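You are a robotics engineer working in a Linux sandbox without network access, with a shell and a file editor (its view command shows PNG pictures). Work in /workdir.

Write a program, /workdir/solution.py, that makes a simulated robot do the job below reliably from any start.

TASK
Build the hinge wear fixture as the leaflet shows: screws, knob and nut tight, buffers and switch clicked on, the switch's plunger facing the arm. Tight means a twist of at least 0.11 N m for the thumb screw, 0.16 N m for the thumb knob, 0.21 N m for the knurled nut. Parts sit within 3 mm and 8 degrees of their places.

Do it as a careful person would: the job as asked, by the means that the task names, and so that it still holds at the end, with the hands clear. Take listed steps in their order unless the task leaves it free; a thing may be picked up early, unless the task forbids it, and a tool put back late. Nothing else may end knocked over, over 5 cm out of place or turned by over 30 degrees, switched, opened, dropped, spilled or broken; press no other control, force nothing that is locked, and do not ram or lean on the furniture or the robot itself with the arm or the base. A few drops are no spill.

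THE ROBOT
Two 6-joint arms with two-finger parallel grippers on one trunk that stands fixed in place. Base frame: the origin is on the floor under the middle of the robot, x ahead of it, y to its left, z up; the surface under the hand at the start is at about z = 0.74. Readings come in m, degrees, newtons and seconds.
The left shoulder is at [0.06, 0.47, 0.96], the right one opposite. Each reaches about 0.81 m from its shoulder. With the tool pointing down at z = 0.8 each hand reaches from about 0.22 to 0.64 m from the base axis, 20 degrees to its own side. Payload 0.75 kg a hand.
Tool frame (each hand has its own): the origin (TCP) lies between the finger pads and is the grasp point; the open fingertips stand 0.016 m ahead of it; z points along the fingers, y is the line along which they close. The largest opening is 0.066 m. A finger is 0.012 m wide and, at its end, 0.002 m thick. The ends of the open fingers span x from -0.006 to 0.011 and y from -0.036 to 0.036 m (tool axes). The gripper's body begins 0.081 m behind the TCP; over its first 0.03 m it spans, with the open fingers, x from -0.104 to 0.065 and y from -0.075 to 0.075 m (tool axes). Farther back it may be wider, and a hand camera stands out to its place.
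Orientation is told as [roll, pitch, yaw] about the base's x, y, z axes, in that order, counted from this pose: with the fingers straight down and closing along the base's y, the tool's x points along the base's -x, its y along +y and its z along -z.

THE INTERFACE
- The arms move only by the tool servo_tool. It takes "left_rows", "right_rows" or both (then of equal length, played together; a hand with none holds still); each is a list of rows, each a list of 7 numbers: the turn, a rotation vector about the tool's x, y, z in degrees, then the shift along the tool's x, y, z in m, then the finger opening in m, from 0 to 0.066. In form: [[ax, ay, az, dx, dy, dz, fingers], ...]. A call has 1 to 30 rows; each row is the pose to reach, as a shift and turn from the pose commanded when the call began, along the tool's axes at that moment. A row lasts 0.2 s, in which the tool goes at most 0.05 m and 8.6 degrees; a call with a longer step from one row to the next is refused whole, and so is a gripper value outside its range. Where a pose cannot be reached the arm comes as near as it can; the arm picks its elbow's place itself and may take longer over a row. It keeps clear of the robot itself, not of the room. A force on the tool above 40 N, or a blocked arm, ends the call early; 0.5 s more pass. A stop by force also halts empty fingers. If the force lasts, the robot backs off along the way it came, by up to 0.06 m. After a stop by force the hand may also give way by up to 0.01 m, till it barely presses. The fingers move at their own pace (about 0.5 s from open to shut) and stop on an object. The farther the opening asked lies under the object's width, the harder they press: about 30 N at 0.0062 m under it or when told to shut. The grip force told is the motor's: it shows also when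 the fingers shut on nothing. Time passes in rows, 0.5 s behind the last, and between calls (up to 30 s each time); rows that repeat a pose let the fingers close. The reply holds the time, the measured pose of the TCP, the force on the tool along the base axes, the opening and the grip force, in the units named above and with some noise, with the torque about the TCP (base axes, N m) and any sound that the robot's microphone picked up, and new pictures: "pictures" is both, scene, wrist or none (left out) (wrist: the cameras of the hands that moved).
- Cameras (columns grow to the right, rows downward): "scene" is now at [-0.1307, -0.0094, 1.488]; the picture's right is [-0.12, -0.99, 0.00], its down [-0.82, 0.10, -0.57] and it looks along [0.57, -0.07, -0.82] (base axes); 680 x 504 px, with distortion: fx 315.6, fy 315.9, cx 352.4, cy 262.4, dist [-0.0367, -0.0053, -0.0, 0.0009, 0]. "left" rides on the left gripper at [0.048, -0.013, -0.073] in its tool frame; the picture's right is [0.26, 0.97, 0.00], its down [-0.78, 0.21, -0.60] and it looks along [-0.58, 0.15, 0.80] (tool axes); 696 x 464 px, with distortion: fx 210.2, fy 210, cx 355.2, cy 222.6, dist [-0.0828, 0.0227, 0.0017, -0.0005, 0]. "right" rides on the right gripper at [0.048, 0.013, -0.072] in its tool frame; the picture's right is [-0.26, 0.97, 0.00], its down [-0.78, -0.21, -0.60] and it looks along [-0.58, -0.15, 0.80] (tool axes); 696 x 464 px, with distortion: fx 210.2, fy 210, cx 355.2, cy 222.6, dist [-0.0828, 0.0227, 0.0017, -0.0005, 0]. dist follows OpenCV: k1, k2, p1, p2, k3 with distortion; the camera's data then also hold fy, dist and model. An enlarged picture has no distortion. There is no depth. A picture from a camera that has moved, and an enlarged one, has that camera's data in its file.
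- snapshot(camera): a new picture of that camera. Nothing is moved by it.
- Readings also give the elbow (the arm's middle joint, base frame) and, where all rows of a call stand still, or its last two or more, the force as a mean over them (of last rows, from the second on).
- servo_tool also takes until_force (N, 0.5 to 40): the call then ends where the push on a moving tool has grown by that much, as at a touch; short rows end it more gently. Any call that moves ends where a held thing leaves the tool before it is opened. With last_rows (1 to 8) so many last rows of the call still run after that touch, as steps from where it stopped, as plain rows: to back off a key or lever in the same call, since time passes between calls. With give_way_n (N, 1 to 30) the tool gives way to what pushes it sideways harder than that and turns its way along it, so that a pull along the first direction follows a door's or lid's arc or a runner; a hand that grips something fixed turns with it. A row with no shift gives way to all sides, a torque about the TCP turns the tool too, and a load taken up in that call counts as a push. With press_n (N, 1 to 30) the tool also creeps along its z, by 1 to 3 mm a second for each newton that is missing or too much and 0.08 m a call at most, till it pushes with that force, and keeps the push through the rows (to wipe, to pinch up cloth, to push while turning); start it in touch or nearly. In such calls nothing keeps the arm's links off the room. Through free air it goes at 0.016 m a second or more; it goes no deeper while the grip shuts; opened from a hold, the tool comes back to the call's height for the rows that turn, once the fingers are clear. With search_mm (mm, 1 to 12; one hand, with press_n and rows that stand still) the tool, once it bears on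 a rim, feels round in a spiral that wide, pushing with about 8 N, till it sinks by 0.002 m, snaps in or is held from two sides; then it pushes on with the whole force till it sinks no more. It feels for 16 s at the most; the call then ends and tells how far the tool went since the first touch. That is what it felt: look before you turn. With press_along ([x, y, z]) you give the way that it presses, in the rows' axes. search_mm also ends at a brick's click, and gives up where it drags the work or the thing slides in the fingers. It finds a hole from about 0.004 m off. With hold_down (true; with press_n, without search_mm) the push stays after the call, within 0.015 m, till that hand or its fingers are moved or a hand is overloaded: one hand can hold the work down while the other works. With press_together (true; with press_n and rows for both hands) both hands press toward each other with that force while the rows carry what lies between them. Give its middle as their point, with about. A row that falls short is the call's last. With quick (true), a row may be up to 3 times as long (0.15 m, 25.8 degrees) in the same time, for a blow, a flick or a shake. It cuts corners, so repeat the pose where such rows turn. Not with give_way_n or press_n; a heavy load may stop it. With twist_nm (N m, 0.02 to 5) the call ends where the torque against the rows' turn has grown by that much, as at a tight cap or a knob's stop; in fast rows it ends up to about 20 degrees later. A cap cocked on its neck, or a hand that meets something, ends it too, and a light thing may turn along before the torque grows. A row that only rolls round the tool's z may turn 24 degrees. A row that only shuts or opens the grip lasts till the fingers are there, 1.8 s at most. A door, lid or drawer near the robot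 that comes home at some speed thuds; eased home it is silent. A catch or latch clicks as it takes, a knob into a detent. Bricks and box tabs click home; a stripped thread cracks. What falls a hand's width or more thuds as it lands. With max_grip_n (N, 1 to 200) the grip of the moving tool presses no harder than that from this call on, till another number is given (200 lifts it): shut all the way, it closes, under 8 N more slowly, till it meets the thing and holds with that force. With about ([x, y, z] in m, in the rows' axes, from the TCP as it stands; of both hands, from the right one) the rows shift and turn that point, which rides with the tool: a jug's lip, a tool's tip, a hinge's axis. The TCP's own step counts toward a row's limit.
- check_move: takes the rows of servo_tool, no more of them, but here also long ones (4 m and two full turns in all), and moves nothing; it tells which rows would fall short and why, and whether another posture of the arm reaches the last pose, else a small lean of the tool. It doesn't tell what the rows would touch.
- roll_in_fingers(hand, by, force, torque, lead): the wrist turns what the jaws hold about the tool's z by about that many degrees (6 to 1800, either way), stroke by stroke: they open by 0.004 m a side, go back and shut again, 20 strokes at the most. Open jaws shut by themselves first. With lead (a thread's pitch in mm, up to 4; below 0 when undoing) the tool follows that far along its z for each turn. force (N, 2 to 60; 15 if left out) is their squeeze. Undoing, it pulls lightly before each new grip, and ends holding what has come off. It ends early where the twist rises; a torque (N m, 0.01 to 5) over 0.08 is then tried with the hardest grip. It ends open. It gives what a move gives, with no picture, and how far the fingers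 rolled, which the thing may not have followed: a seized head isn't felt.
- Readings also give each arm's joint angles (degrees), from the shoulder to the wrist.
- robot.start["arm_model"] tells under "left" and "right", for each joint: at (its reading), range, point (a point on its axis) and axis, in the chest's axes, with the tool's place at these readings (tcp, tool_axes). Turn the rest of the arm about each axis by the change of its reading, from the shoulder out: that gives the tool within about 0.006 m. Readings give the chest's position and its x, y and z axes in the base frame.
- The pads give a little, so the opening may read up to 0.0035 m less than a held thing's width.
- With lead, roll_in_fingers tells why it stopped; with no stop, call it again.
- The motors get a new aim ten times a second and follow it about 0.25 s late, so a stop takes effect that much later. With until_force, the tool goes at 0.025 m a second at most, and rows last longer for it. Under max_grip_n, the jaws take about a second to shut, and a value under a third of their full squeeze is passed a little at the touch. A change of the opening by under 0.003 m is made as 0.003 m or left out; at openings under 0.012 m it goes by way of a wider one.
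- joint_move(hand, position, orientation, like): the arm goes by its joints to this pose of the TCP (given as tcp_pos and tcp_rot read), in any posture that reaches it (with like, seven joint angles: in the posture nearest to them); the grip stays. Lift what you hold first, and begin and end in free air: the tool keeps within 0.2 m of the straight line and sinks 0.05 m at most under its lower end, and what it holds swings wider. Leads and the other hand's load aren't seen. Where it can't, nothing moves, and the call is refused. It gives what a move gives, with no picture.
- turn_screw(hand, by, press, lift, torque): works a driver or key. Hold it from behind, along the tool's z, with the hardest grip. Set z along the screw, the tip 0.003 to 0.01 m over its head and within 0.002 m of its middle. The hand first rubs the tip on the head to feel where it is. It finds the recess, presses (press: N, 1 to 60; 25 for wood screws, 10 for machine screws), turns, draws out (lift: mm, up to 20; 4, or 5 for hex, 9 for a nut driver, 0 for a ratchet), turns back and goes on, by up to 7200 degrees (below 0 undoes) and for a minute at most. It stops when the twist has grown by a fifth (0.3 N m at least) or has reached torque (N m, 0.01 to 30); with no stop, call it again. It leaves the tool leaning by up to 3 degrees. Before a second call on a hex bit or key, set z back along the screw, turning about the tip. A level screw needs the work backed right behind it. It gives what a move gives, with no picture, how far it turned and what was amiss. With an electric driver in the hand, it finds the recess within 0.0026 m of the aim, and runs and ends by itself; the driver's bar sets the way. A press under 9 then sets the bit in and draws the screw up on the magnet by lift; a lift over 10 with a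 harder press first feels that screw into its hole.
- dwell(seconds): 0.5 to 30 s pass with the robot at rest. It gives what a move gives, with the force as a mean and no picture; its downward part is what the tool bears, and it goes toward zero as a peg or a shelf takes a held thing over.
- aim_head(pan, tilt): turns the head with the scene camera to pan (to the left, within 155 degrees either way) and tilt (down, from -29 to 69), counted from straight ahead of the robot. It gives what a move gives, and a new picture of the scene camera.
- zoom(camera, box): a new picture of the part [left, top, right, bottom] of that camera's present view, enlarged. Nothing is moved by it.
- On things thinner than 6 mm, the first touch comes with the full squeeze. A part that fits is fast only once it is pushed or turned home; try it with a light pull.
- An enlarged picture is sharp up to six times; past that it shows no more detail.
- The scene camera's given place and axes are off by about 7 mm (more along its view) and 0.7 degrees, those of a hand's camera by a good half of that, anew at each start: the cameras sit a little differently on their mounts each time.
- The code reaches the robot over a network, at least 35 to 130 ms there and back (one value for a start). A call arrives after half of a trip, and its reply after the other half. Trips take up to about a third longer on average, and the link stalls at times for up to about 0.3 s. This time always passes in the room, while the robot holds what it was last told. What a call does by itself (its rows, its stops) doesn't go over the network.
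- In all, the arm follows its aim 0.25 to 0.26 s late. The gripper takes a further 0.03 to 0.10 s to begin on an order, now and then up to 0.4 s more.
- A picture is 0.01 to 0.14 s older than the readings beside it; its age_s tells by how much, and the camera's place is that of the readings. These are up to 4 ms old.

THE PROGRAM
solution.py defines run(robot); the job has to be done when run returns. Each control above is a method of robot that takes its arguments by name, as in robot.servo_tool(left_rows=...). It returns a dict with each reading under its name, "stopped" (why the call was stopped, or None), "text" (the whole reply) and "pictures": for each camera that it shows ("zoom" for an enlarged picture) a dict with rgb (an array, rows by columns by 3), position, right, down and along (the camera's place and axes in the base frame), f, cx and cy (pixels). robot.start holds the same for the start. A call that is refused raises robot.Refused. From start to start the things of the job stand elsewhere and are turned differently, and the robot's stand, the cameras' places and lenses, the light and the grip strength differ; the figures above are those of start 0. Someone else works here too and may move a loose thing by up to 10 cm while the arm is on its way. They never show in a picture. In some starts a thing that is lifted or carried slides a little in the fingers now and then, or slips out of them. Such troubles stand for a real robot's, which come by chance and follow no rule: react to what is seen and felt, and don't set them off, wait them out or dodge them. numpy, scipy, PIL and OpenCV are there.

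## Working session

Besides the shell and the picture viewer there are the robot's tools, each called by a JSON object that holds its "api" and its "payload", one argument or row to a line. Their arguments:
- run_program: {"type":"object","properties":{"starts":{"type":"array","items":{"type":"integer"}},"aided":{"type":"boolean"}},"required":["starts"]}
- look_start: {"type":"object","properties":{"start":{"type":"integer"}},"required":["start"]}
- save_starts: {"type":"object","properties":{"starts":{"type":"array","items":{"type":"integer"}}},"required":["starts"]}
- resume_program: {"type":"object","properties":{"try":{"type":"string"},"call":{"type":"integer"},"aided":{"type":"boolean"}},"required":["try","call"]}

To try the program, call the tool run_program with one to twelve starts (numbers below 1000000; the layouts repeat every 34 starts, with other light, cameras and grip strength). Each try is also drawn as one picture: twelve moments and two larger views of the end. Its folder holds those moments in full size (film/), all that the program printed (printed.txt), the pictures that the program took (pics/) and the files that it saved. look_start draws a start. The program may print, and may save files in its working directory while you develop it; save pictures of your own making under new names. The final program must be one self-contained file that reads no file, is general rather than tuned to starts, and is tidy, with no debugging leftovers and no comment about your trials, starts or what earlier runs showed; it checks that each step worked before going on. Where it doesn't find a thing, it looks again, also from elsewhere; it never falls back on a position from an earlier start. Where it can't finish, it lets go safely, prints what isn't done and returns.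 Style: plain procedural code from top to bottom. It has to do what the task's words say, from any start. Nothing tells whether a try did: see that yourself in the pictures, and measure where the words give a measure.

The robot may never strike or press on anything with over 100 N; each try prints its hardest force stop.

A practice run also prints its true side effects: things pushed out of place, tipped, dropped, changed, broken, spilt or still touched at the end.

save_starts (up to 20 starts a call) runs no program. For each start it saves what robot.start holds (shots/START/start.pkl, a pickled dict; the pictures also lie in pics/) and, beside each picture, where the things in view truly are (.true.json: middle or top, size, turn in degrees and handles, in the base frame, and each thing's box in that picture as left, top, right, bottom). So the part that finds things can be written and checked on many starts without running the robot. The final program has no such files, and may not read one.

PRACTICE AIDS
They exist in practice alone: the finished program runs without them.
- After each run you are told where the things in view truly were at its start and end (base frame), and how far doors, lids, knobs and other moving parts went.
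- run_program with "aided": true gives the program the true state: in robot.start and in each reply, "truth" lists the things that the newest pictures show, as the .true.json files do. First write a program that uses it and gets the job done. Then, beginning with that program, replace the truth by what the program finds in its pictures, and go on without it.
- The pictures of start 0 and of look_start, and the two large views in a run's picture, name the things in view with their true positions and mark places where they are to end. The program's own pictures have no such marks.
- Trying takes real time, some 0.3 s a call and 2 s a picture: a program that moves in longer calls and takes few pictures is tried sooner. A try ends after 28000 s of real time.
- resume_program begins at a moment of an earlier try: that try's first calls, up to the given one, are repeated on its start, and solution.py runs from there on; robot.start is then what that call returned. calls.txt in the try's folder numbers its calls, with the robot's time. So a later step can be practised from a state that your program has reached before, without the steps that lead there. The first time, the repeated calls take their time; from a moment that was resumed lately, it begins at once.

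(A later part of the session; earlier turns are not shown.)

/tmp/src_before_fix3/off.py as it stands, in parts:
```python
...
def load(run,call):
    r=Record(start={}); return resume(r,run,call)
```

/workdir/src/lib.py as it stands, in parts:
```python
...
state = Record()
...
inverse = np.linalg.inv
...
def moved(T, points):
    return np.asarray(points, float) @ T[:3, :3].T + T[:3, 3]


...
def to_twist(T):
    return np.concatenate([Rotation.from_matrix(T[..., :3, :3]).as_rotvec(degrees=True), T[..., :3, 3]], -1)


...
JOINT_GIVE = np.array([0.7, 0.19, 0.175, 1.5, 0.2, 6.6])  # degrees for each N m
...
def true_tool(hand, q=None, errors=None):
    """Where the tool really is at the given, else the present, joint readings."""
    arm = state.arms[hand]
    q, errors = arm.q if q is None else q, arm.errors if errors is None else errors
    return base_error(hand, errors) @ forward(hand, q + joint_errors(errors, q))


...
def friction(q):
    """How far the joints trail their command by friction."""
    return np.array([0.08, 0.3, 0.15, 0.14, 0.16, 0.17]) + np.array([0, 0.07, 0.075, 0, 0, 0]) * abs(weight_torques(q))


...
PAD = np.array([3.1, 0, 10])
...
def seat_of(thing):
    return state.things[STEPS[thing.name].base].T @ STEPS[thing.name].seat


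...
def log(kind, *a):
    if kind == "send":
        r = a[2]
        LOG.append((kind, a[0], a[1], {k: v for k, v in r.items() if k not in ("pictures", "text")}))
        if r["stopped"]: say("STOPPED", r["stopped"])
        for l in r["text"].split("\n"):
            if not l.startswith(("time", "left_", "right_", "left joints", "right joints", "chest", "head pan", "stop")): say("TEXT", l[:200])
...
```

```bash
cd /workdir/src; cat p4_arm.py p6_plan.py
```

```text
# ----------------------------------------------------------------------------------------- arms

SHOULDER = {"left": np.array([60, 470, 220.0]), "right": np.array([60, -470, 220.0])}
JOINT_SIGNS = {"left": np.array([-1, 1, 1, -1, 1, -1]), "right": np.ones(6)}
JOINT_AXES = "zyyzyz"
LINKS = [shift(), shift(60, 0, 300), shift(0, 0, 300), shift(), shift(), shift(0, 0, 199.4)]
UPPER_ARM, FOREARM, HAND_LENGTH = np.hypot(60, 300), 300.0, 199.4
TOOL_DOWN = turn("y", 180)
FULL_OPENING = 66.0
JOINT_GIVE = np.array([0.7, 0.19, 0.175, 1.5, 0.2, 6.6])  # degrees for each N m


def link_poses(hand, q):
    """The poses behind each of the six joints, and the tool's."""
    T, poses = shift(*SHOULDER[hand]), []
    for j in range(6):
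        poses.append(T @ turn(JOINT_AXES[j], q[..., j]))
        T = poses[-1] @ LINKS[j]
    return poses + [T]


def forward(hand, q):
    return link_poses(hand, q)[6]


def backward(hand, T):
    """The joint angles for tool poses; NaN where they are out of reach."""
    wrist = T[..., :3, 3] - HAND_LENGTH * T[..., :3, 2] - SHOULDER[hand]
    radius = length(wrist[..., :2], axis=-1)
    bend = (radius ** 2 + wrist[..., 2] ** 2 - UPPER_ARM ** 2 - FOREARM ** 2) / (2 * UPPER_ARM * FOREARM)
    bend = np.arccos(np.where(abs(bend) < 1, bend, np.nan))
    upper = np.arctan2(radius, wrist[..., 2]) - np.arctan2(FOREARM * np.sin(bend), UPPER_ARM + FOREARM * np.cos(bend))
    offset = np.degrees(np.arctan2(60, 300))
    q1, q2, q3 = heading(wrist), np.degrees(upper) - offset, np.degrees(bend) + offset
    R = turn("y", -q2 - q3) @ turn("z", -q1) @ T
    q5 = np.degrees(np.arccos(np.clip(R[..., 2, 2], -1, 1)))
    return np.stack([q1, q2, q3, heading(R[..., :2, 2]), q5, heading(R[..., 2, :2] * [-1, 1])], -1)


def jacobian(hand, q):
    """The tool's turn and shift for one degree of each joint."""
    poses = link_poses(hand, q)
    axes = np.array([T[:3, "xyz".index(axis)] for T, axis in zip(poses, JOINT_AXES)])
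    levers = poses[6][:3, 3] - np.array([T[:3, 3] for T in poses[:6]])
    return np.vstack([axes.T, np.radians(np.cross(axes, levers)).T])


def weight_torques(q):
    """What the arm's own weight loads its joints with, in N m."""
    upper, fore = np.radians(q[..., 1]), np.radians(q[..., 1] + q[..., 2])
    roll, pitch = np.radians(q[..., 3]), np.radians(q[..., 4])
    hand = 0.7 * (np.sin(fore) * np.cos(pitch) + np.cos(fore) * np.sin(pitch) * np.cos(roll))
    elbow = hand + 3.8 * np.sin(fore)
    shoulder = elbow + 20.6 * (0.06 * np.cos(upper) + 0.3 * np.sin(upper))
    wrist = 0.7 * (np.cos(fore) * np.sin(pitch) + np.sin(fore) * np.cos(pitch) * np.cos(roll))
    return np.stack([0 * upper, shoulder, elbow, -0.7 * np.sin(fore) * np.sin(pitch) * np.sin(roll), wrist,
                     0 * upper], -1)


def read_joints(hand, reply):
    """The joint angles, refined by the finer readings of the tool's and the elbow's place."""
    q = np.array(reply[hand + "_joint angles"])[[0, 1, 3, 4, 5, 6]] * JOINT_SIGNS[hand]
    poses, J = link_poses(hand, q), jacobian(hand, q)
    tool, elbow = (np.array(reply[hand + key]) * 1000 - [0, 0, TABLE_HEIGHT] for key in ("_tcp_pos", "_elbow"))
    R = Rotation.from_euler("xyz", reply[hand + "_tcp_rot"], degrees=True).as_matrix() @ TOOL_DOWN[:3, :3]
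    swing = np.radians(np.cross(J[:3].T, poses[2][:3, 3] - SHOULDER[hand])).T * [1, 1, 0, 0, 0, 0]
    A = np.vstack([J[3:] / 0.1, swing / 0.1, J[:3] / 0.04, np.eye(6) / 0.04])
    b = np.r_[(tool - poses[6][:3, 3]) / 0.1, (elbow - poses[2][:3, 3]) / 0.1,
              Rotation.from_matrix(R @ poses[6][:3, :3].T).as_rotvec(degrees=True) / 0.04, np.zeros(6)]
    return q + np.linalg.lstsq(A, b, rcond=None)[0]


def take_readings(reply):
    state.reply = reply
    state.clicked |= any(sound in reply["text"] for sound in ("snap", "click"))
    for hand, arm in state.arms.items():
        arm.q = read_joints(hand, reply)
        arm.gap = reply[hand + "_finger_gap"] * 1000
    return reply


def joint_errors(errors, q):
    return errors[6:12] + errors[12:18] * weight_torques(q)


def base_error(hand, errors):
    return shift(*SHOULDER[hand]) @ from_twist(errors[:6]) @ shift(*-SHOULDER[hand])


def true_tool(hand, q=None, errors=None):
    """Where the tool really is at the given, else the present, joint readings."""
    arm = state.arms[hand]
    q, errors = arm.q if q is None else q, arm.errors if errors is None else errors
    return base_error(hand, errors) @ forward(hand, q + joint_errors(errors, q))


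def joints_for(hand, T):
    """The joint readings at which the tool really is at the poses T."""
    errors = state.arms[hand].errors
    q = backward(hand, inverse(base_error(hand, errors)) @ T)
    return q - joint_errors(errors, q - errors[6:12])


def droop(q):
    """How far the joints come to rest beyond their command, friction aside."""
    return np.array([0, 0.15, 0.115, 0.7, 0.6, 0]) * weight_torques(q)


def friction(q):
    """How far the joints trail their command by friction."""
    return np.array([0.08, 0.3, 0.15, 0.14, 0.16, 0.17]) + np.array([0, 0.07, 0.075, 0, 0, 0]) * abs(weight_torques(q))


def bend(hand, q, force):
    """How far the joints' commands have to lie beyond their place for the tool to push with the force."""
    return JOINT_GIVE * (np.degrees(force) / 1000 @ jacobian(hand, q)[3:])


def send(commands, openings=None, **options):
    """Plays lists of joint commands, one row each, for one or both hands. Only a twist may stop them."""
    for first in range(0, len(next(iter(commands.values()))), 30):
        rows = {}
        for hand, path in commands.items():
            arm, path = state.arms[hand], np.array(path[first:first + 30])
            steps = to_twist(inverse(forward(hand, arm.command)) @ forward(hand, path)) / [1, 1, 1, 1000, 1000, 1000]
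            gaps = openings[first:first + 30] if openings else [arm.opening] * len(path)
            rows[hand + "_rows"] = [step + [gap / 1000] for step, gap in zip(steps.tolist(), gaps)]
        reply = take_readings(state.robot.servo_tool(**rows, **options))
        for hand, path in commands.items():
            state.arms[hand].command = path[first:first + 30][-1]
            state.arms[hand].opening = rows[hand + "_rows"][-1][6] * 1000
        log("send", {h: (state.arms[h].command, state.arms[h].q) for h in commands}, options, reply) #D
        if reply["stopped"] or "out of reach" in reply["text"]:
            for hand in commands:
                anchor(hand)
            if reply["stopped"] and "torque grew" not in reply["stopped"]:
                raise (Trouble if "left the tool" in reply["stopped"] else Blocked)(reply["stopped"])
            break
    return reply


def spaced(hand, commands, speed):
    """Rows from the present command through the given ones, at that share of the top speed."""
    rows, last = [], state.arms[hand].command
    for q in commands:
        line = np.linspace(last, q, 9)
        T = forward(hand, line)
        steps = to_twist(inverse(T[:-1]) @ T[1:])
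        size = 8 * max(length(steps[:, :3], axis=1).max() / 8.2, length(steps[:, 3:], axis=1).max() / 47)
        when_stretched = np.interp(min(last[2], q[2]), (42, 60), (0.3, 0.8))
        rows += list(np.linspace(last, q, int(size / min(speed, when_stretched)) + 2)[1:])
        last = q
    return rows


def aimed(start, goals):
    """Joint commands that bring the joints from start through the goals in spite of droop and friction."""
    goals = np.array(goals)
    ways = np.clip(np.diff(np.vstack([start, goals]), axis=0) / 0.12, -1, 1)
    return goals - droop(goals) + ways * friction(goals)


def travel(hand, goals, speed=0.8):
    """Moves through joint readings."""
    rows = spaced(hand, aimed(state.arms[hand].q, goals), speed)
    send({hand: rows + rows[-1:]})


def relax(hand):
    """Stops pushing."""
    travel(hand, [state.arms[hand].q], 0.3)


def anchor(hand):
    """Commands the present pose anew, so that the command is known again."""
    arm = state.arms[hand]
    arm.command = arm.q - droop(arm.q)
    T = forward(hand, arm.command)
    angles = Rotation.from_matrix((T @ TOOL_DOWN)[:3, :3]).as_euler("xyz", degrees=True)
    take_readings(state.robot.joint_move(hand=hand, position=((T[:3, 3] + [0, 0, TABLE_HEIGHT]) / 1000).tolist(),
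                                         orientation=angles.tolist(), like=list(state.reply[hand + "_joint angles"])))


def set_opening(hand, opening):
    arm = state.arms[hand]
    arm.opening = min(opening, FULL_OPENING)
    send({hand: [arm.command] * 3})


def parking(hand):
    return backward(hand, shift(300, 500 if hand == "left" else -500, 310) @ TOOL_DOWN)


# -------------------------------------------------------------------------------- hand cameras

def camera_pose(hand, q=None, errors=None):
    arm = state.arms[hand]
    errors = arm.errors if errors is None else errors
    return true_tool(hand, q, errors) @ from_twist(errors[18:]) @ arm.mount


def zoomed(camera, bounds, T=None):
    picture = state.robot.zoom(camera=camera, box=[float(x) for x in bounds])["pictures"]["zoom"]
    log("zoom", camera, picture) #D
    return make_view(picture["rgb"], told_pose(picture) if T is None else T, picture["f"],
                     (picture["cx"], picture["cy"]))


def hand_view(hand, points, border):
    """An enlarged picture from the hand's camera around the points, with the fingers marked as in the way."""
    arm = state.arms[hand]
    lens, size = arm.lens, np.array(arm.lens.rgb.shape[1::-1])
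    lens.T = camera_pose(hand)
    pixels = project(lens, points)
    low, high = np.clip(pixels.min(0) - border, 0, size), np.clip(pixels.max(0) + border, 0, size)
    half = size / 2 * np.clip(np.max((high - low) / size), 1 / 5, 1)
    middle = np.clip((low + high) / 2, half, size - half)
    view = zoomed(hand, np.r_[middle - half, middle + half], lens.T)
    view.blockers.append((finger_shape(arm.gap) + finger_roots(arm.gap), true_tool(hand), 1.5))
    return view


def finger_roots(opening):
    g = opening / 2
    return [solid(np.array(box(-16, 18, g + 3, g + 21, -25, -25) + box(-27, 27, g, g + 30, -81, -48)) * [1, side, 1])
            for side in (1, -1)]


def start_up(robot):
    state.robot, state.arms, state.things, state.clicked = robot, {}, make_things(), False
    state.fixture, state.scene_error = state.things["fixture"], np.eye(4)
    state.chance, state.setbacks, state.room = np.random.default_rng(0), 0, None
    for hand in HANDS:
        q, picture = read_joints(hand, robot.start), robot.start["pictures"][hand]
        state.arms[hand] = Record(errors=np.zeros(24), opening=FULL_OPENING, held=None,
                                  mount=inverse(forward(hand, q)) @ told_pose(picture),
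                                  lens=make_view(picture["rgb"], None, picture["f"], (picture["cx"], picture["cy"])))
    take_readings(robot.start)
    for hand in HANDS:
        anchor(hand)
        travel(hand, [parking(hand)])


# ------------------------------------------------------------------------------------- planning

MAP_SIZE = (1520, 740)
PAD = np.array([3.1, 0, 10])
FINGER_END = filled([-1.9, 8.1, 0, 1.7, 15.7], [-16.2, 16.3, 3.9, 18, -25], 5)
FINGER_ROOT = np.vstack([filled([-18, 19, 3, 20, -30], [-27, 27, 0, 28, -48], 10),
                         filled([-27, 27, 0, 28, -58], [-22, 22, 0, 28, -80], 12)])
GRIPPER_BODY = np.vstack([filled([*sides, z0], [*sides, z1], 18) for *sides, z0, z1 in (
    (-22, 22, -75, 75, -81, -110), (-104, -35, -26, 26, -85, -135), (30, 65, -28, 28, -68, -100),
    (-35, 35, -35, 35, -125, -230))])


def map_pixels(points):
    """Where points lie in the map of the table, which has a pixel for each mm."""
    return [760, 880] - np.asarray(points)[..., 1::-1]


def map_cells(points):
    pixels = np.clip(map_pixels(points), 0, np.array(MAP_SIZE) - 1).astype(int)
    return pixels[..., 1], pixels[..., 0]


def paint(image, pixels, value):
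    return cv2.fillConvexPoly(image, cv2.convexHull(np.rint(pixels).astype(np.int32)), value)


def height_map(things):
    heights = np.zeros(MAP_SIZE[::-1], np.float32)
    for points in sorted((moved(thing.T, piece.points) for thing in things for piece in thing.solids),
                         key=lambda points: points[:, 2].max()):
        paint(heights, map_pixels(points), round(points[:, 2].max()))
    return heights


def placed(*left_out):
    """The things whose places are known."""
    return [thing for thing in state.things.values()
            if thing.T is not None and not any(thing is other for other in left_out)]


def map_room(*left_out, obstacles=None):
    """Maps, for each height, how far it is sideways to the nearest obstacle."""
    heights = np.maximum(height_map(obstacles or placed(*left_out)), state.surroundings)
    state.levels = np.unique(heights)
    state.room = np.array([np.minimum(cv2.distanceTransform((heights < level).astype(np.uint8), cv2.DIST_L2, 3), 99)
                           for level in np.r_[state.levels, np.inf]], np.uint8)


def room(poses, points, margin=0.0):
    """The least sideways room that the points have in each of the poses, with a margin all round."""
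    points = np.einsum("nij,kj->nki", poses[:, :3, :3], points, optimize=True) + poses[:, None, :3, 3]
    layers = np.searchsorted(state.levels, points[..., 2] - margin)
    return state.room[(layers, *map_cells(points))].min(1) - float(margin)


def pair(points, opening):
    points = points + [0, opening / 2, 0]
    return np.vstack([points, points * [1, -1, 1]])


def gripper_room(tools, opening):
    return np.min([room(tools, pair(FINGER_END, opening)), room(tools, pair(FINGER_ROOT, opening), 2),
                   room(tools, GRIPPER_BODY, 7)], axis=0)


def hand_room(hand, tools):
    """The room that the hand, and what it holds, has at the tool poses."""
    arm = state.arms[hand]
    free = gripper_room(tools, max(arm.gap, arm.opening))
    return np.minimum(free, room(tools @ arm.grip, arm.held.cloud)) if arm.held else free


def roomiest(tool, width, spare):
    """The opening, at most by the spare over the width, that leaves the fingers most room on both their sides."""
    openings = widened(width, np.arange(5, spare + 1, 2))
    free = np.minimum.accumulate([gripper_room(tool[None], opening)[0] for opening in openings])
    return openings[np.argmax(np.minimum(np.minimum(free + 2, 7), (openings - width) / 2) + openings / 100)]


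def crowding(free):
    return np.where(free < 1, np.inf, (np.maximum(14 - free, 0) / 6) ** 2)


def grazes(tools, opening):
    """Whether the fingertips, on shutting a little, pass closely over anything but the table."""
    return (tools[:, 2, 3] > 24) & (room(shift(z=-3.5) @ tools, pair(FINGER_END, opening - 8)) < 1)


def posture_costs(hand, tools, rise):
    """How awkward it is for the arm to be at the tool poses and to rise from them."""
    low, high = joints_for(hand, tools), joints_for(hand, shift(z=rise) @ tools)
    strain = np.maximum(45 - np.minimum(low[:, 2], high[:, 2]), 0) / 14
    strain = np.c_[strain, np.maximum(abs(low - [0, 0, 0, 0, 70, 0]) - [90, 90, 140, 40, 35, 130], 0) / 25]
    return np.where(comfortable(low) & comfortable(high), (strain ** 2).sum(1), np.inf)


def tool_costs(tools, openings, rise, steepest=0.1):
    """What it costs each hand to be at the tool poses; infinite where it cannot, or the fingers close too steeply."""
    tilts, slopes = 180 - lean(tools), abs(tools[..., 2, 1])
    costs = np.full((2,) + tilts.shape, np.inf)
    level = (slopes < steepest) & (tilts < 62)
    for k, hand in enumerate(HANDS):
        costs[k][level] = posture_costs(hand, tools[level], rise) + (tilts[level] / 40) ** 2 + 25 * slopes[level] ** 2
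    for opening in set(np.ravel(openings)):
        reached = np.isfinite(costs).any(0) & (openings == opening)
        chunks = np.array_split(tools[reached], 1 + reached.sum() // 1000)
        costs[:, reached] += np.concatenate([crowding(gripper_room(chunk, opening)) + 4 * grazes(chunk, opening)
                                             for chunk in chunks])
    return costs + state.chance.uniform(0, state.setbacks, costs.shape)


def grasps(thing):
    """The tool poses, in the thing's frame, that hold it without running into it, their widths and their flaws."""
    found, planes = [], [piece.planes for piece in thing.solids]
    for grip in thing.grips:
        slant, spin = grid([*range(-170, 181, 10), -15, 15], grip.spins)
        points = np.vstack([pair(np.vstack([FINGER_END, FINGER_ROOT]), grip.width + 9), GRIPPER_BODY])
        for T in shift(*grip.point) @ turn("z", spin) @ turn("y", 180 - slant) @ shift(*-PAD):
            if all((moved(T, points) @ p[:, :3].T + p[:, 3]).max(1).min() > 3.5 for p in planes):
                end_on = max(abs(angle_between(T[:3, :3] @ [-0.48, 0, 0.88], np.array([0, 0, 1.0])) - 90) - 55, 0)
                found.append((T, grip.width, grip.flaw + (end_on / 10) ** 2 * (0.05 if thing.stands else 1)))
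    if thing.round:
        found += [(shift(*thing.middle) @ turn("x", side) @ shift(*-PAD), thing.height, 0) for side in (90, -90)]
    return [np.array(column) for column in zip(*found)]


def widened(width, spare):
    return np.minimum(width + spare, FULL_OPENING)


def holds(thing, poses, choices, openings, rise, steepest=0.1):
    """For each pose of the thing, hand and grasp: the least cost, and the tool pose that has it."""
    spins = turn("z", np.arange(0, 360, 15) if thing.round else [0])
    tools = poses[:, None, None] @ spins[:, None] @ choices
    costs = tool_costs(tools, openings, rise, steepest).transpose(1, 2, 0, 3)
    best = tools[np.arange(len(poses))[:, None, None], costs.argmin(1), np.arange(len(choices))]
    return costs.min(1).reshape(len(poses), -1), best.reshape(len(poses), -1, 4, 4)


def upside_down(thing):
    return shift(z=thing.height) @ turn("y", 180)


def resting_places(thing):
    """Free places on the table to set the thing down in, and what each costs."""
    spots = shift(*grid(range(260, 700, 20), range(-600, 601, 20), 0))
    reach = np.min([length(spots[:, :2, 3] - SHOULDER[hand][:2], axis=1) for hand in HANDS], axis=0)
    roomy = room(spots, np.array([[0, 0, 1.0]])) > 25 + min(thing.width, 40) / 2
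    spots = spots[(reach > 340) & (reach < 700) & roomy]
    yaws = turn("z", np.arange(0, 360, 30))
    ways = [np.eye(4)] * thing.stands if thing.round else list(yaws @ shift(*-thing.middle[:2]))
    if thing.name == "switch" and lean(thing.T) > 120:
        ways += list(yaws @ shift(z=11) @ turn("x", -90) @ shift(z=-thing.middle[2]))
    if thing.round and (not thing.stands or lean(thing.T) > 120):
        ways += list(yaws @ shift(z=thing.width / 2) @ turn("y", 90) @ shift(z=-thing.middle[2]))
    if thing.round and lean(thing.T) > 120:
        ways.append(upside_down(thing))
    places = spots[:, None] @ np.array(ways)
    flat, foot = places.reshape(-1, 4, 4), thing.cloud
    points = np.einsum("nij,kj->nki", flat[:, :3, :3], foot) + flat[:, None, :3, 3]
    free = np.minimum(state.room[1], state.spare)[map_cells(points)].min(1)
    costs = crowding(free - 15.0).reshape(places.shape[:2])
    costs += 2 * (lean(places) > 45) + length(spots[:, None, :2, 3] - thing.T[:2, 3], axis=2) / 300
    usable = np.flatnonzero(np.isfinite(costs).any(1))
    if not len(usable):
        raise Trouble("there is no room on the table")
    xy = spots[usable, :2, 3]
    shared = np.max([length(xy - SHOULDER[hand][:2], axis=1) for hand in HANDS], axis=0) < 730
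    spacings = (250 + abs(xy[:, 1])) / (1 + 1.5 * shared) * state.chance.uniform(1, 1 + state.setbacks / 4, len(xy))
    chosen = [np.argmin(length(xy - [400, 0], axis=1))]
    for _ in range(39):
        chosen.append(np.argmax(length(xy[:, None] - xy[chosen], axis=2).min(1) / spacings))
    chosen = np.unique(usable[chosen])
    usable = np.isfinite(costs[chosen])
    return places[chosen][usable], costs[chosen][usable]


def route(thing, seat, aside):
    """The first move of the cheapest way to bring the thing to the seat, if need be by way of the table.

    With aside, the move has to end on the table.
    """
    task, (choices, widths, flaws) = STEPS[thing.name], grasps(thing)
    ends = shift(z=max(task.stop, 3)) @ np.array([seat, seat @ upside_down(thing)][:1 + thing.even])
    map_room(thing, obstacles=aside and built_before(thing, seat))
    last, last_tools = holds(thing, ends, choices, widened(widths, 6), task.depth + 20 - task.stop)
    map_room(thing)
    first, first_tools = holds(thing, thing.T[None], choices, widened(widths, 10), 45, 0.6)
    if not np.isfinite(first).any() or state.setbacks > 1:
        tight, tight_tools = holds(thing, thing.T[None], choices, widened(widths, 5), 25, 0.6)
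        first_tools = np.where(np.isfinite(first)[..., None, None], first_tools, tight_tools)
        first = np.minimum(first, tight + 8)
    first, last = first[0] + 2 * np.tile(widths != thing.width, 2), last + np.tile(flaws, 2)
    if aside:
        last += np.repeat([4 * (seat[1, 3] * SHOULDER[hand][1] < 0) for hand in HANDS], len(choices))
    places, costs, tools, to_go = ends, last, last_tools, np.zeros(len(ends))
    if aside or (first + last).min() > 6:
        spots, extra = resting_places(thing)
        more, more_tools = holds(thing, spots, choices, widened(widths, 10), 45)
        places, costs, tools = np.vstack([ends, spots]), np.vstack([last, more]), np.vstack([last_tools, more_tools])
        to_go = np.r_[to_go, (100 if aside else np.inf) + extra]
        for _ in range(3):
            onward = (more + (costs + to_go[:, None]).min(0)).min(1)
            to_go[len(ends):] = np.minimum(to_go[len(ends):], onward + extra + 6)
        to_go[:len(ends)] = np.inf if aside else 0
    total = first + costs + to_go[:, None]
    for hand, by_pin in zip(HANDS, np.kron(np.eye(2), widths == PIN_WIDTH) > 0):
        # What hangs by a pin swings round if it is tilted on the way.
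        place, grasp = np.nonzero(np.isfinite(total) & by_pin)
        halfway = (joints_for(hand, first_tools[0, grasp]) + joints_for(hand, tools[place, grasp])) / 2
        total[place, grasp] += (lean(true_tool(hand, halfway) @ inverse(choices[grasp % len(choices)])) / 12) ** 2
    place, grasp = np.unravel_index(total.argmin(), total.shape)
    if not np.isfinite(total.min()):
        raise Trouble(f"there is no way to take the {thing.name} to its place")
    say("route", thing.name, HANDS[grasp // len(choices)], "final" if place < len(ends) else places[place][:3, 3], "tilt", (180 - lean(first_tools[0, grasp])).round(), (180 - lean(tools[place, grasp])).round(), "grip", moved(choices[grasp % len(choices)], PAD), "costs", np.array([first[grasp], costs[place, grasp], to_go[place]])) #D
    return Record(hand=HANDS[grasp // len(choices)], pick=first_tools[0, grasp], put=tools[place, grasp],
                  width=widths[grasp % len(choices)], place=places[place], final=place < len(ends))


def cheapest(tools, costs):
    """The hand and the tool pose with the least cost."""
    if not np.isfinite(costs.min()):
        raise Trouble("neither hand has the reach and the room")
    hand, k = np.unravel_index(costs.argmin(), costs.shape)
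    return HANDS[hand], tools[k]


def go_to(hand, goal):
    """Moves to the joint readings through free air."""
    arm = state.arms[hand]
    map_room(arm.held)
    paths = []
    for start_lift, end_lift, drawn_in in zip(*grid((0, 6, 12, 20), (0, 6, 12, 20), (0, 1))):
        a, b = arm.q - [0, start_lift, 0, 0, 0, 0], goal - [0, end_lift, 0, 0, 0, 0]
        middle = (a + b) / 2
        middle[1:3] = np.array([-5, 95]) if drawn_in else middle[1:3]
        path = np.array([arm.q, a, middle, b, goal])
        tools = true_tool(hand, np.linspace(path[:-1], path[1:], 33, axis=1).reshape(-1, 6))
        steps = length(np.diff(tools @ [0, 33, 15, 1], axis=0), axis=1)
        danger = (np.maximum(25 - hand_room(hand, shift(z=-14) @ tools[1:]), 0) / 6) ** 2
        danger[danger > 0] += 200 * (hand_room(hand, tools[1:][danger > 0]) < 4)
        if arm.held and arm.width == PIN_WIDTH:
            danger += (lean(tools[1:] @ arm.grip) / 30) ** 2
        paths.append(((1 + danger) @ (steps + 0.1) + 3 * (start_lift + end_lift), path))
    path = min(paths, key=lambda entry: entry[0])[1]
    travel(hand, [q for q, before in zip(path[1:], path) if length(q - before) > 0] or [goal], 0.7)
    anchor(hand)


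def park(*hands):
    for hand in hands:
        if length(state.arms[hand].q - parking(hand)) > 5:
            go_to(hand, parking(hand))


def bring_over(hand, T):
    """Parks the other hand and takes this one to the tool pose."""
    park(*set(HANDS) - {hand})
    goal = joints_for(hand, T)
    if np.isnan(goal).any():
        raise Trouble("a place is out of reach")
    go_to(hand, goal)
```

```bash
cd /workdir; grep -n "snug\|stroke\|tighten\|SETBACK\|   at" runs/046_start58/say.txt | cut -c1-220 | tail -60
```

```text
634:[1179|2659s]    at [-1.1  -0.47 -1.47]
635:[1182|2713s] stroke 1500 0.118 30.1 [-0.03, 0.24, 0.12]
636:[1183|2718s]    at [-1.01  0.09 -1.22]
637:[1186|2768s] stroke 1800 0.005 30.1 [0.31, 0.14, 0.03]
638:[1187|2773s]    at [-1.09  0.11 -1.02]
640:[1190|2799s] stroke 2100 0.16 30.1 [0.17, 0.25, 0.0]
641:[1193|2803s]    at [-0.08 -0.47 16.14]
643:[1198|2813s] snug [0.   0.33] 30.1 [-0.1, 0.03, 0.37]
644:[1201|2816s]    at [ 0.82 -0.95 16.68]
646:[1206|2828s] snug [0.   0.28] 30.1 [0.27, 0.11, 0.32]
790:[1372|3230s] tighten left -150 150
793:[1380|3244s]    at [-0.68 -0.05 24.23]
795:[1386|3305s] stroke 0 0.033 26.2 [-0.12, -0.21, -0.01]
796:[1387|3311s]    at [-0.36  0.54  2.34]
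798:[1393|3382s] stroke 300 0.018 26.2 [0.29, 0.14, 0.02]
799:[1394|3389s]    at [-0.02  0.76  1.52]
800:[1397|3453s] stroke 600 0.04 26.2 [0.43, 0.03, 0.05]
801:[1398|3459s]    at [ 0.95 -0.14  4.8 ]
804:[1406|3520s] stroke 900 0.048 26.2 [0.2, -0.03, 0.05]
805:[1407|3527s]    at [1.15 0.3  1.42]
806:[1410|3585s] stroke 1200 0.057 26.2 [-0.28, 0.05, 0.04]
807:[1411|3592s]    at [0.73 0.28 0.69]
808:[1414|3659s] stroke 1500 0.023 26.2 [0.22, 0.19, 0.05]
809:[1415|3665s]    at [0.63 0.66 1.36]
810:[1418|3736s] stroke 1800 0.01 26.2 [0.26, 0.25, 0.04]
811:[1419|3744s]    at [0.51 0.59 2.13]
812:[1422|3804s] stroke 2100 0.055 26.2 [0.23, 0.2, 0.05]
813:[1423|3811s]    at [1.7  0.33 3.7 ]
816:[1429|3847s] stroke 2400 0.21 26.2 [0.3, -0.06, 0.02]
817:[1432|3854s]    at [ 0.21  0.43 17.71]
820:[1439|3868s] snug [0.   0.31] 26.6 [0.25, -0.15, 0.37]
821:[1442|3874s]    at [ 1.91  0.08 18.17]
825:[1459|3943s] SETBACK stopped in row 2 (left hand): the held thing left the tool; the commanded pose is now the measured one
841:[1490|4009s] tighten left -150 150
844:[1498|4027s]    at [-0.13  0.57 25.64]
847:[1504|4047s] stroke 0 0.21 26.9 [0.25, 0.13, -0.01]
848:[1507|4052s]    at [-0.31  0.38 14.69]
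850:[1516|4087s] snug [0.   0.22 0.23 0.09 0.2  0.31] 26.2 [-0.21, -0.14, 0.32]
851:[1519|4093s]    at [ 1.5  -1.44 22.81]
853:[1529|4137s] snug [0.   0.24 0.19 0.13 0.16 0.28 0.4 ] 26.2 [-0.29, -0.23, 0.41]
866:[1546|4172s] SETBACK the nut does not sit on its seat
874:[1566|4207s] tighten left -150 150
877:[1573|4220s]    at [-1.16 -0.81 25.98]
882:[1583|4242s] stroke 0 0.21 26.6 [0.19, 0.29, 0.0]
883:[1586|4249s]    at [ 1.47 -3.15 21.46]
885:[1596|4293s] snug [0.   0.2  0.07 0.13 0.28 0.29 0.36] 26.2 [0.24, 0.13, 0.38]
886:[1599|4299s]    at [ 1.69  0.16 17.43]
889:[1606|4315s] snug [0.   0.35] 26.9 [-0.13, 0.02, 0.34]
902:[1622|4342s] SETBACK the nut does not sit on its seat
914:[1648|4384s] tighten left -150 150
917:[1656|4397s]    at [-1.64  0.72 25.55]
920:[1662|4419s] stroke 0 0.21 26.9 [0.22, 0.2, -0.03]
921:[1665|4424s]    at [-0.25  0.97 16.7 ]
924:[1676|4463s] snug [0.   0.21 0.14 0.12 0.21 0.31] 26.2 [-0.09, -0.31, 0.32]
925:[1679|4469s]    at [ 0.85 -0.57 20.05]
927:[1689|4514s] snug [0.   0.28 0.19 0.12 0.13 0.28 0.35] 26.2 [-0.22, -0.4, 0.38]
940:[1706|4544s] SETBACK the nut does not sit on its seat
968:[1754|4661s] SETBACK stopped in row 5 (left hand): the force on the tool passed its limit at 40 N (the readings are from after the stop); the commanded pose is now the measured one
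971:[1756|4670s] SETBACK stopped in row 5 (left hand): the held thing left the tool; the commanded pose is now the measured one
975:[1771|4696s] SETBACK there is no way to take the nut to its place
```

```bash
cd /workdir; grep -h "snug" runs/046_start*/say.txt | cut -c1-200 | head -130
```

```text
[396|1415s] snug [ 0.    0.02  0.01  0.02  0.03  0.06 -0.01  0.04  0.01  0.03  0.02  0.04] 17.5 [0.23, 0.13, 0.01]
[423|1467s] snug [ 0.    0.01  0.04  0.03  0.03  0.03  0.04  0.04  0.02  0.01 -0.    0.03] 17.5 [0.3, 0.28, 0.0]
[492|1649s] snug [0.   0.16] 17.3 [0.12, 0.17, 0.21]
[502|1661s] snug [0.   0.12 0.15 0.19] 17.5 [0.12, 0.01, 0.2]
[635|1986s] snug [0.   0.17] 17.5 [0.08, -0.08, 0.19]
[645|1998s] snug [0.   0.17] 17.5 [0.11, -0.08, 0.15]
[999|3001s] snug [0.   0.29] 30.8 [-0.06, -0.17, 0.34]
[1007|3013s] snug [0.   0.29] 30.7 [-0.01, 0.01, 0.35]
[1197|3875s] snug [0.   0.37] 26.8 [-0.07, 0.07, 0.4]
[1205|3895s] snug [0.   0.38] 26.8 [0.12, -0.06, 0.41]
[450|1469s] snug [ 0.   -0.02  0.01  0.03  0.01  0.01 -0.02  0.02  0.02 -0.01  0.02  0.  ] 17.5 [0.0, -0.1, 0.01]
[497|1572s] snug [0.   0.15 0.22] 17.5 [-0.28, -0.24, 0.21]
[506|1584s] snug [0.   0.13 0.19] 17.5 [-0.16, 0.09, 0.26]
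[643|1908s] snug [0.   0.09 0.15 0.13 0.21] 17.5 [0.12, 0.3, 0.23]
[655|1925s] snug [0.   0.12 0.07 0.14 0.11 0.22] 17.5 [-0.22, 0.07, 0.24]
[1125|3175s] snug [0.   0.27] 30.2 [0.33, 0.19, 0.33]
[1133|3190s] snug [0.   0.26] 30.0 [0.0, -0.12, 0.31]
[1442|4299s] snug [0.   0.34] 26.3 [0.31, -0.2, 0.33]
[1453|4329s] snug [0.   0.28 0.38] 26.3 [0.0, 0.18, 0.39]
[379|1277s] snug [0.   0.04 0.04 0.04 0.02 0.04 0.06 0.06 0.04 0.01 0.01 0.04] 17.2 [0.12, -0.03, -0.03]
[410|1336s] snug [0.   0.15 0.24] 17.5 [0.05, 0.05, 0.24]
[426|1353s] snug [0.   0.18] 17.5 [0.14, 0.15, 0.23]
[520|1503s] snug [ 0.    0.04  0.03  0.01  0.03 -0.01  0.01  0.1   0.06  0.05  0.01  0.1 ] 17.5 [0.12, 0.27, 0.05]
[540|1529s] snug [ 0.    0.02  0.03  0.01  0.01 -0.01 -0.01 -0.    0.   -0.    0.01  0.04] 17.5 [0.02, -0.09, -0.02]
[625|1750s] snug [0.   0.11 0.14 0.14 0.09 0.12 0.17] 17.5 [-0.02, -0.22, 0.14]
[633|1759s] snug [0.   0.19] 17.5 [0.02, -0.23, 0.18]
[937|2558s] snug [0.   0.34] 30.0 [0.27, 0.19, 0.28]
[945|2571s] snug [0.   0.28] 30.0 [-0.15, -0.19, 0.32]
[1182|3636s] snug [0.  0.2 0.3] 26.1 [-0.09, 0.16, 0.3]
[1195|3668s] snug [0.   0.2  0.33] 26.1 [0.2, -0.1, 0.32]
[365|1418s] snug [0.   0.07 0.2 ] 17.8 [-0.15, -0.21, 0.19]
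[375|1429s] snug [0.   0.18] 17.8 [-0.18, -0.28, 0.24]
[493|1692s] snug [0.   0.08 0.09 0.11 0.05 0.11 0.   0.11 0.07 0.13 0.12 0.12] 17.8 [-0.27, -0.07, 0.08]
[511|1721s] snug [ 0.    0.01  0.05  0.02  0.09 -0.01  0.1   0.06  0.05  0.02 -0.01  0.02] 17.8 [0.26, 0.1, 0.0]
[537|1756s] snug [0.   0.05 0.03 0.08 0.08 0.09 0.02 0.12 0.08 0.11 0.08 0.03] 17.8 [-0.15, 0.27, 0.02]
[557|1784s] snug [ 0.   -0.01 -0.01  0.03  0.    0.03  0.09 -0.01 -0.02  0.    0.05 -0.  ] 17.8 [0.33, 0.07, 0.01]
[577|1812s] snug [ 0.    0.04  0.09  0.01 -0.01  0.06 -0.01  0.06  0.04  0.01  0.04  0.01] 17.8 [0.3, 0.08, -0.03]
[617|1911s] snug [0.   0.06 0.07 0.11 0.1  0.1  0.09 0.09 0.01 0.07 0.13 0.03] 17.8 [0.26, 0.11, -0.02]
[633|1934s] snug [ 0.    0.15  0.13  0.12 -0.02  0.06  0.07  0.14  0.1   0.21] 17.8 [-0.06, -0.07, 0.18]
[641|1943s] snug [0.   0.16] 17.8 [-0.02, -0.17, 0.19]
[273|820s] snug [ 0.   -0.03 -0.04  0.04  0.07  0.02  0.1   0.04  0.07  0.09  0.07  0.07] 17.6 [-0.19, -0.34, 0.09]
[291|843s] snug [ 0.    0.01  0.   -0.02  0.05  0.08  0.07  0.04 -0.    0.06  0.05  0.06] 17.6 [-0.11, -0.07, 0.07]
[351|997s] snug [ 0.   -0.05  0.06 -0.02  0.04 -0.02 -0.    0.04 -0.03  0.04 -0.02  0.04] 17.6 [-0.09, -0.22, 0.06]
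[369|1033s] snug [0.   0.23] 17.6 [-0.03, 0.02, 0.25]
[385|1051s] snug [0.  0.2] 17.6 [-0.04, -0.33, 0.17]
[456|1176s] snug [ 0.    0.09  0.06  0.02  0.09  0.   -0.    0.03  0.08  0.04  0.05 -0.02] 17.6 [-0.01, 0.01, 0.01]
[476|1201s] snug [0.   0.06 0.03 0.06 0.07 0.07 0.1  0.08 0.06 0.11 0.13 0.07] 17.6 [-0.08, -0.21, 0.04]
[494|1225s] snug [ 0.   -0.01 -0.01  0.03 -0.01  0.01  0.    0.12  0.01  0.09  0.03  0.12] 17.6 [-0.09, 0.15, 0.03]
[512|1250s] snug [0.   0.09 0.01 0.08 0.03 0.07 0.01 0.01 0.1  0.01 0.02 0.03] 17.6 [0.25, 0.16, -0.03]
[530|1275s] snug [ 0.    0.09  0.05  0.09 -0.03  0.11  0.02  0.09 -0.03  0.12  0.03  0.01] 17.6 [-0.1, -0.23, 0.01]
[548|1299s] snug [0.   0.08 0.02 0.07 0.   0.02 0.07 0.   0.07 0.03 0.13 0.02] 17.6 [0.24, 0.27, -0.01]
[616|1432s] snug [ 0.    0.05  0.11  0.02  0.09  0.   -0.03  0.11  0.    0.05 -0.03  0.03] 17.6 [0.22, 0.29, -0.02]
[634|1455s] snug [0.   0.05 0.09 0.06 0.03 0.04 0.06 0.02 0.11 0.11 0.04 0.12] 17.6 [-0.07, 0.13, 0.11]
[652|1478s] snug [ 0.    0.07  0.04 -0.    0.01 -0.    0.04 -0.01  0.11  0.03  0.    0.07] 17.6 [-0.11, 0.13, 0.12]
[670|1499s] snug [ 0.    0.11  0.08  0.12  0.09  0.07 -0.03  0.05  0.1   0.09 -0.05  0.12] 17.6 [-0.01, 0.32, 0.08]
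[688|1524s] snug [0.   0.06 0.04 0.08 0.11 0.07 0.08 0.08 0.07 0.12 0.04 0.08] 17.6 [-0.06, 0.28, 0.09]
[710|1551s] snug [0.   0.05 0.11 0.04 0.1  0.14 0.07 0.05 0.01 0.05 0.06 0.06] 17.6 [0.16, 0.07, -0.07]
[728|1575s] snug [ 0.    0.02  0.08  0.05  0.08  0.02 -0.02  0.1   0.1   0.04  0.03  0.02] 17.6 [0.25, 0.25, -0.06]
[750|1604s] snug [ 0.   -0.01  0.1   0.1   0.01  0.06  0.07  0.09  0.09  0.06  0.03  0.07] 17.6 [-0.07, 0.17, 0.11]
[768|1628s] snug [0.   0.08 0.02 0.02 0.06 0.02 0.06 0.02 0.06 0.08 0.   0.05] 17.6 [-0.12, -0.23, 0.0]
[803|1700s] snug [ 0.   -0.01 -0.01 -0.01 -0.01  0.02 -0.03 -0.03 -0.02  0.01  0.04  0.02] 17.3 [0.33, -0.08, -0.01]
[836|1776s] snug [ 0.    0.05  0.04 -0.    0.07  0.03  0.06 -0.    0.09  0.03  0.09  0.01] 17.6 [-0.1, 0.18, 0.07]
[854|1799s] snug [ 0.    0.04  0.07  0.04  0.    0.03  0.07 -0.01  0.05  0.06  0.05  0.1 ] 17.3 [-0.12, 0.06, 0.09]
[870|1819s] snug [ 0.   -0.01  0.07 -0.01  0.11  0.11 -0.01  0.11  0.13  0.19] 17.6 [-0.02, 0.28, 0.23]
[878|1827s] snug [0.   0.17] 17.6 [-0.16, -0.26, 0.13]
[1198|2813s] snug [0.   0.33] 30.1 [-0.1, 0.03, 0.37]
[1206|2828s] snug [0.   0.28] 30.1 [0.27, 0.11, 0.32]
[1439|3868s] snug [0.   0.31] 26.6 [0.25, -0.15, 0.37]
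[1516|4087s] snug [0.   0.22 0.23 0.09 0.2  0.31] 26.2 [-0.21, -0.14, 0.32]
[1529|4137s] snug [0.   0.24 0.19 0.13 0.16 0.28 0.4 ] 26.2 [-0.29, -0.23, 0.41]
[1596|4293s] snug [0.   0.2  0.07 0.13 0.28 0.29 0.36] 26.2 [0.24, 0.13, 0.38]
[1606|4315s] snug [0.   0.35] 26.9 [-0.13, 0.02, 0.34]
[1676|4463s] snug [0.   0.21 0.14 0.12 0.21 0.31] 26.2 [-0.09, -0.31, 0.32]
[1689|4514s] snug [0.   0.28 0.19 0.12 0.13 0.28 0.35] 26.2 [-0.22, -0.4, 0.38]
[341|1209s] snug [ 0.    0.03  0.03  0.02 -0.01  0.    0.02  0.06  0.    0.04  0.    0.02] 17.4 [0.09, 0.19, 0.02]
[371|1285s] snug [0.   0.15 0.22] 17.4 [-0.06, -0.18, 0.17]
[380|1296s] snug [0.   0.12 0.2 ] 17.4 [0.19, 0.17, 0.15]
[455|1433s] snug [0.   0.05 0.02 0.05 0.03 0.07 0.06 0.03 0.05 0.02 0.05 0.04] 17.4 [0.02, 0.0, 0.06]
[535|1635s] snug [0.   0.27] 17.4 [0.09, 0.1, 0.34]
[543|1644s] snug [0.   0.23] 17.4 [0.17, 0.21, 0.25]
[859|2527s] snug [0.   0.28] 29.8 [-0.09, -0.32, 0.29]
[867|2543s] snug [0.   0.31] 30.1 [0.0, 0.16, 0.33]
[1095|3544s] snug [0.   0.32] 26.0 [-0.04, 0.24, 0.3]
[1103|3566s] snug [0.   0.34] 26.0 [0.2, 0.37, 0.34]
[427|1446s] snug [0.   0.17] 17.4 [0.04, -0.08, 0.25]
[439|1459s] snug [0.   0.18] 17.4 [-0.09, 0.01, 0.17]
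[568|1780s] snug [0.   0.24] 17.4 [-0.18, 0.01, 0.31]
[578|1791s] snug [0.   0.22] 17.4 [0.14, 0.3, 0.25]
[938|2820s] snug [0.   0.24] 29.8 [-0.14, -0.34, 0.28]
[946|2834s] snug [0.   0.28] 30.0 [0.23, 0.14, 0.22]
[1157|3744s] snug [0.   0.07 0.2  0.31] 26.0 [-0.2, 0.15, 0.28]
[1167|3776s] snug [0.   0.24 0.11 0.3 ] 26.0 [-0.33, 0.09, 0.31]
[387|1157s] snug [0.   0.21] 17.6 [-0.19, 0.03, 0.27]
[395|1166s] snug [0.   0.19] 17.6 [0.11, -0.01, 0.17]
[567|1579s] snug [0.   0.17] 17.6 [-0.33, 0.33, 0.18]
[575|1589s] snug [0.  0.2] 17.6 [-0.3, 0.06, 0.29]
[910|2627s] snug [0.   0.22 0.28] 30.1 [-0.11, -0.02, 0.36]
[919|2645s] snug [0.   0.22 0.28] 30.1 [-0.04, -0.1, 0.28]
[1116|3510s] snug [0.   0.17 0.25 0.33] 26.3 [-0.04, 0.01, 0.37]
[1126|3542s] snug [0.   0.17 0.2  0.31] 26.5 [0.19, 0.3, 0.36]
[354|1306s] snug [0.   0.18] 17.4 [0.04, 0.13, 0.23]
[366|1320s] snug [0.   0.26] 17.4 [0.06, -0.11, 0.3]
[481|1552s] snug [ 0.    0.06  0.02  0.    0.03 -0.    0.01  0.    0.02 -0.01  0.02 -0.02] 17.4 [0.07, -0.07, -0.05]
[505|1598s] snug [ 0.    0.02 -0.    0.03  0.05  0.01  0.    0.02  0.    0.01  0.    0.  ] 17.4 [-0.04, -0.27, 0.0]
[555|1729s] snug [ 0.   -0.02  0.02  0.01  0.   -0.01  0.01 -0.01  0.02  0.06  0.02  0.04] 17.4 [0.07, 0.4, 0.03]
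[567|1750s] snug [0.   0.16] 17.4 [-0.13, -0.2, 0.18]
[583|1767s] snug [0.   0.17] 17.4 [-0.15, -0.21, 0.17]
[945|2860s] snug [0.   0.25] 30.1 [0.34, 0.08, 0.27]
[955|2878s] snug [0.   0.25] 29.9 [0.26, 0.11, 0.3]
[1161|3749s] snug [0.   0.27 0.33] 26.1 [0.27, 0.08, 0.4]
[1174|3776s] snug [0.   0.22 0.35] 26.1 [0.14, 0.01, 0.39]
[369|1314s] snug [0.   0.16] 17.5 [-0.1, 0.17, 0.3]
[381|1327s] snug [0.   0.17] 17.5 [0.09, -0.09, 0.2]
[512|1646s] snug [ 0.    0.08  0.02 -0.03 -0.04  0.07  0.   -0.05  0.09  0.03 -0.02 -0.04] 17.5 [0.12, -0.15, -0.04]
[530|1670s] snug [ 0.   -0.   -0.03  0.02 -0.   -0.02 -0.02 -0.06  0.04 -0.02 -0.05  0.07] 17.5 [-0.15, 0.16, 0.1]
[546|1702s] snug [0.   0.13 0.19] 17.5 [-0.05, -0.19, 0.25]
[554|1713s] snug [0.   0.23] 17.5 [-0.18, -0.14, 0.27]
[872|2799s] snug [0.   0.19 0.24] 29.8 [0.3, 0.1, 0.24]
[881|2821s] snug [0.   0.22 0.25] 30.0 [0.17, 0.09, 0.32]
[1113|3816s] snug [0.   0.28 0.35] 26.2 [0.07, 0.0, 0.36]
[1125|3843s] snug [0.   0.34] 26.1 [0.14, 0.16, 0.35]
[355|1336s] snug [0.   0.19] 17.7 [0.19, 0.21, 0.17]
[365|1347s] snug [0.   0.19] 17.7 [0.18, 0.07, 0.19]
[523|1709s] snug [0.   0.1  0.14 0.21] 17.7 [0.1, -0.11, 0.21]
[533|1721s] snug [0.   0.12 0.09 0.17] 17.7 [0.1, -0.15, 0.14]
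[475|1531s] snug [0.   0.11 0.22] 17.4 [-0.11, 0.0, 0.25]
[492|1554s] snug [0.   0.13 0.22] 17.4 [0.17, -0.11, 0.2]
[631|1881s] snug [0.   0.21] 17.4 [0.23, -0.32, 0.24]
[643|1896s] snug [0.   0.18] 17.4 [-0.05, 0.08, 0.19]
[1007|2939s] snug [0.   0.09 0.29] 30.0 [-0.24, -0.05, 0.3]
```

```bash
cd /workdir/src; cat off.py; cat > t.py <<'EOF'
import pickle, numpy as np, sys
from lib import *
import off
np.set_printoptions(precision=2, suppress=True, linewidth=200)
L = pickle.load(open("/workdir/runs/046_start58/log.pkl","rb"))
print(type(L), len(L), L[0][:2] if L else None)
for e in L[:3]: print([type(x) for x in e])
EOF
python t.py; cat ../cl.py
```

```text
from lib import *
def load(run,call):
    r=Record(start={}); return resume(r,run,call)
<class 'list'> 1591 ('send', {'left': (array([  7.21, -23.1 , 114.33,  -0.05,  87.74,   7.3 ]), array([  7.36, -21.92, 114.22,  -0.19,  87.66,   7.38]))})
[<class 'str'>, <class 'dict'>, <class 'dict'>, <class 'dict'>]
[<class 'str'>, <class 'dict'>, <class 'dict'>, <class 'dict'>]
[<class 'str'>, <class 'dict'>, <class 'dict'>, <class 'dict'>]
"""cl.py RUN from to [skip-regex] : compact log between calls"""
import sys,re
run,a,b=sys.argv[1],int(sys.argv[2]),int(sys.argv[3]); skip=sys.argv[4] if len(sys.argv)>4 else 'zzz'
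out=[]
for l in open(f'/workdir/runs/{run}/say.txt'):
    m=re.match(r'\[(\d+)\|\d+s\] (.*)',l)
    if not m or not a<=int(m[1])<=b or re.search(skip+'|truth|TEXT',m[2]): continue
    t=re.sub(r'-?\d+\.\d*(e-?\d+)?',lambda x:('%.2f'%float(x[0]) if 0<float(x[0])<1 and '/' in m[2] else '%.1f'%float(x[0])).rstrip('0').rstrip('.').replace('-0','0',1) if abs(float(x[0]))<0.05 else ('%.2f' if '/' in m[2] or 'stroke' in m[2] or 'snug' in m[2] else '%.1f')%float(x[0]),m[2])
    t=re.sub(r'view (\d+) \d+',r'v\1',re.sub(r'\s+',' ',t)).replace('[ ','[').replace(' ]',']').replace('checkpoint','ck').replace('np.float64','').strip()
    out.append(t[:130])
print(' | '.join(out))
```

```bash
cd /workdir/src; cat > t.py <<'EOF'
import pickle, numpy as np, sys
from lib import *
import off
np.set_printoptions(precision=2, suppress=True, linewidth=200)
off.load("046_start58",1372)
L = pickle.load(open("/workdir/runs/046_start58/log.pkl","rb"))
seat = seat_of(state.things["nut"])
print(to_twist(seat))
for e in L:
    if e[0]!="send": continue
    r=e[3]
    if 3845<r["time"]<3950 and "left" in e[1]:
        c,q=e[1]["left"]
        T=true_tool("left",q)
        print(round(r["time"]), "cmd-q",(c-q), "q6 %.1f"%q[5], "pad",moved(inverse(seat)@T,PAD), "gap %.1f"%(r["left_finger_gap"]*1000), "f",r["left_finger_force"], "F",r["left_force"],"T",r["left_wrist_torque"], "tw %.2f"%((c-q-friction(q))[5]/JOINT_GIVE[5]))
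EOF
python t.py
```

```text
[  0.07  -0.18 -90.44 462.03  61.79 111.56]
```

```bash
cd /workdir/src; cat > t.py <<'EOF'
import pickle, numpy as np, sys
from lib import *
import off
np.set_printoptions(precision=2, suppress=True, linewidth=200)
off.load("046_start58",1372)
L = pickle.load(open("/workdir/runs/046_start58/log.pkl","rb"))
print(L[-1][0], L[-1][-1].keys() if isinstance(L[-1][-1],dict) else None)
ts=[e[3].get("time") for e in L if e[0]=="send"]
print(ts[:3],ts[-3:])
EOF
python t.py; grep -n "def log" -A14 lib.py
```

```text
send dict_keys(['stopped', 'time', 'left_tcp_pos', 'left_tcp_rot', 'left_force', 'left_wrist_torque', 'left_finger_gap', 'left_finger_force', 'left_joint angles', 'left_elbow', 'right_tcp_pos', 'right_tcp_rot', 'right_force', 'right_wrist_torque', 'right_finger_gap', 'right_finger_force', 'right_joint angles', 'right_elbow', "left joints allow a turn about the tool's z of", 'chest position', 'chest axes', 'head pan, tilt', 'stops so far'])
[3.8, 8.4, 36.4] [2914.2, 2921.1, 2923.5]
2156:def log(kind, *a):
2157-    if kind == "send":
2158-        r = a[2]
2159-        LOG.append((kind, a[0], a[1], {k: v for k, v in r.items() if k not in ("pictures", "text")}))
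2160-        if r["stopped"]: say("STOPPED", r["stopped"])
2161-        for l in r["text"].split("\n"):
2162-            if not l.startswith(("time", "left_", "right_", "left joints", "right joints", "chest", "head pan", "stop")): say("TEXT", l[:200])
2163-def drawn(view, *founds):
2164-    im = view.rgb.copy()
2165-    for found in founds:
2166-        if found is not None and found.count:
2167-            for u, w in zip(project(view, found.edges.points), found.weights):
2168-                cv2.circle(im, tuple(int(a) for a in u * 16), 14, (0, 255, 0) if w > 0.5 else (255, 0, 0), -1, cv2.LINE_AA, 4)
2169-    return im
2170-def show(name, view, *founds):
```

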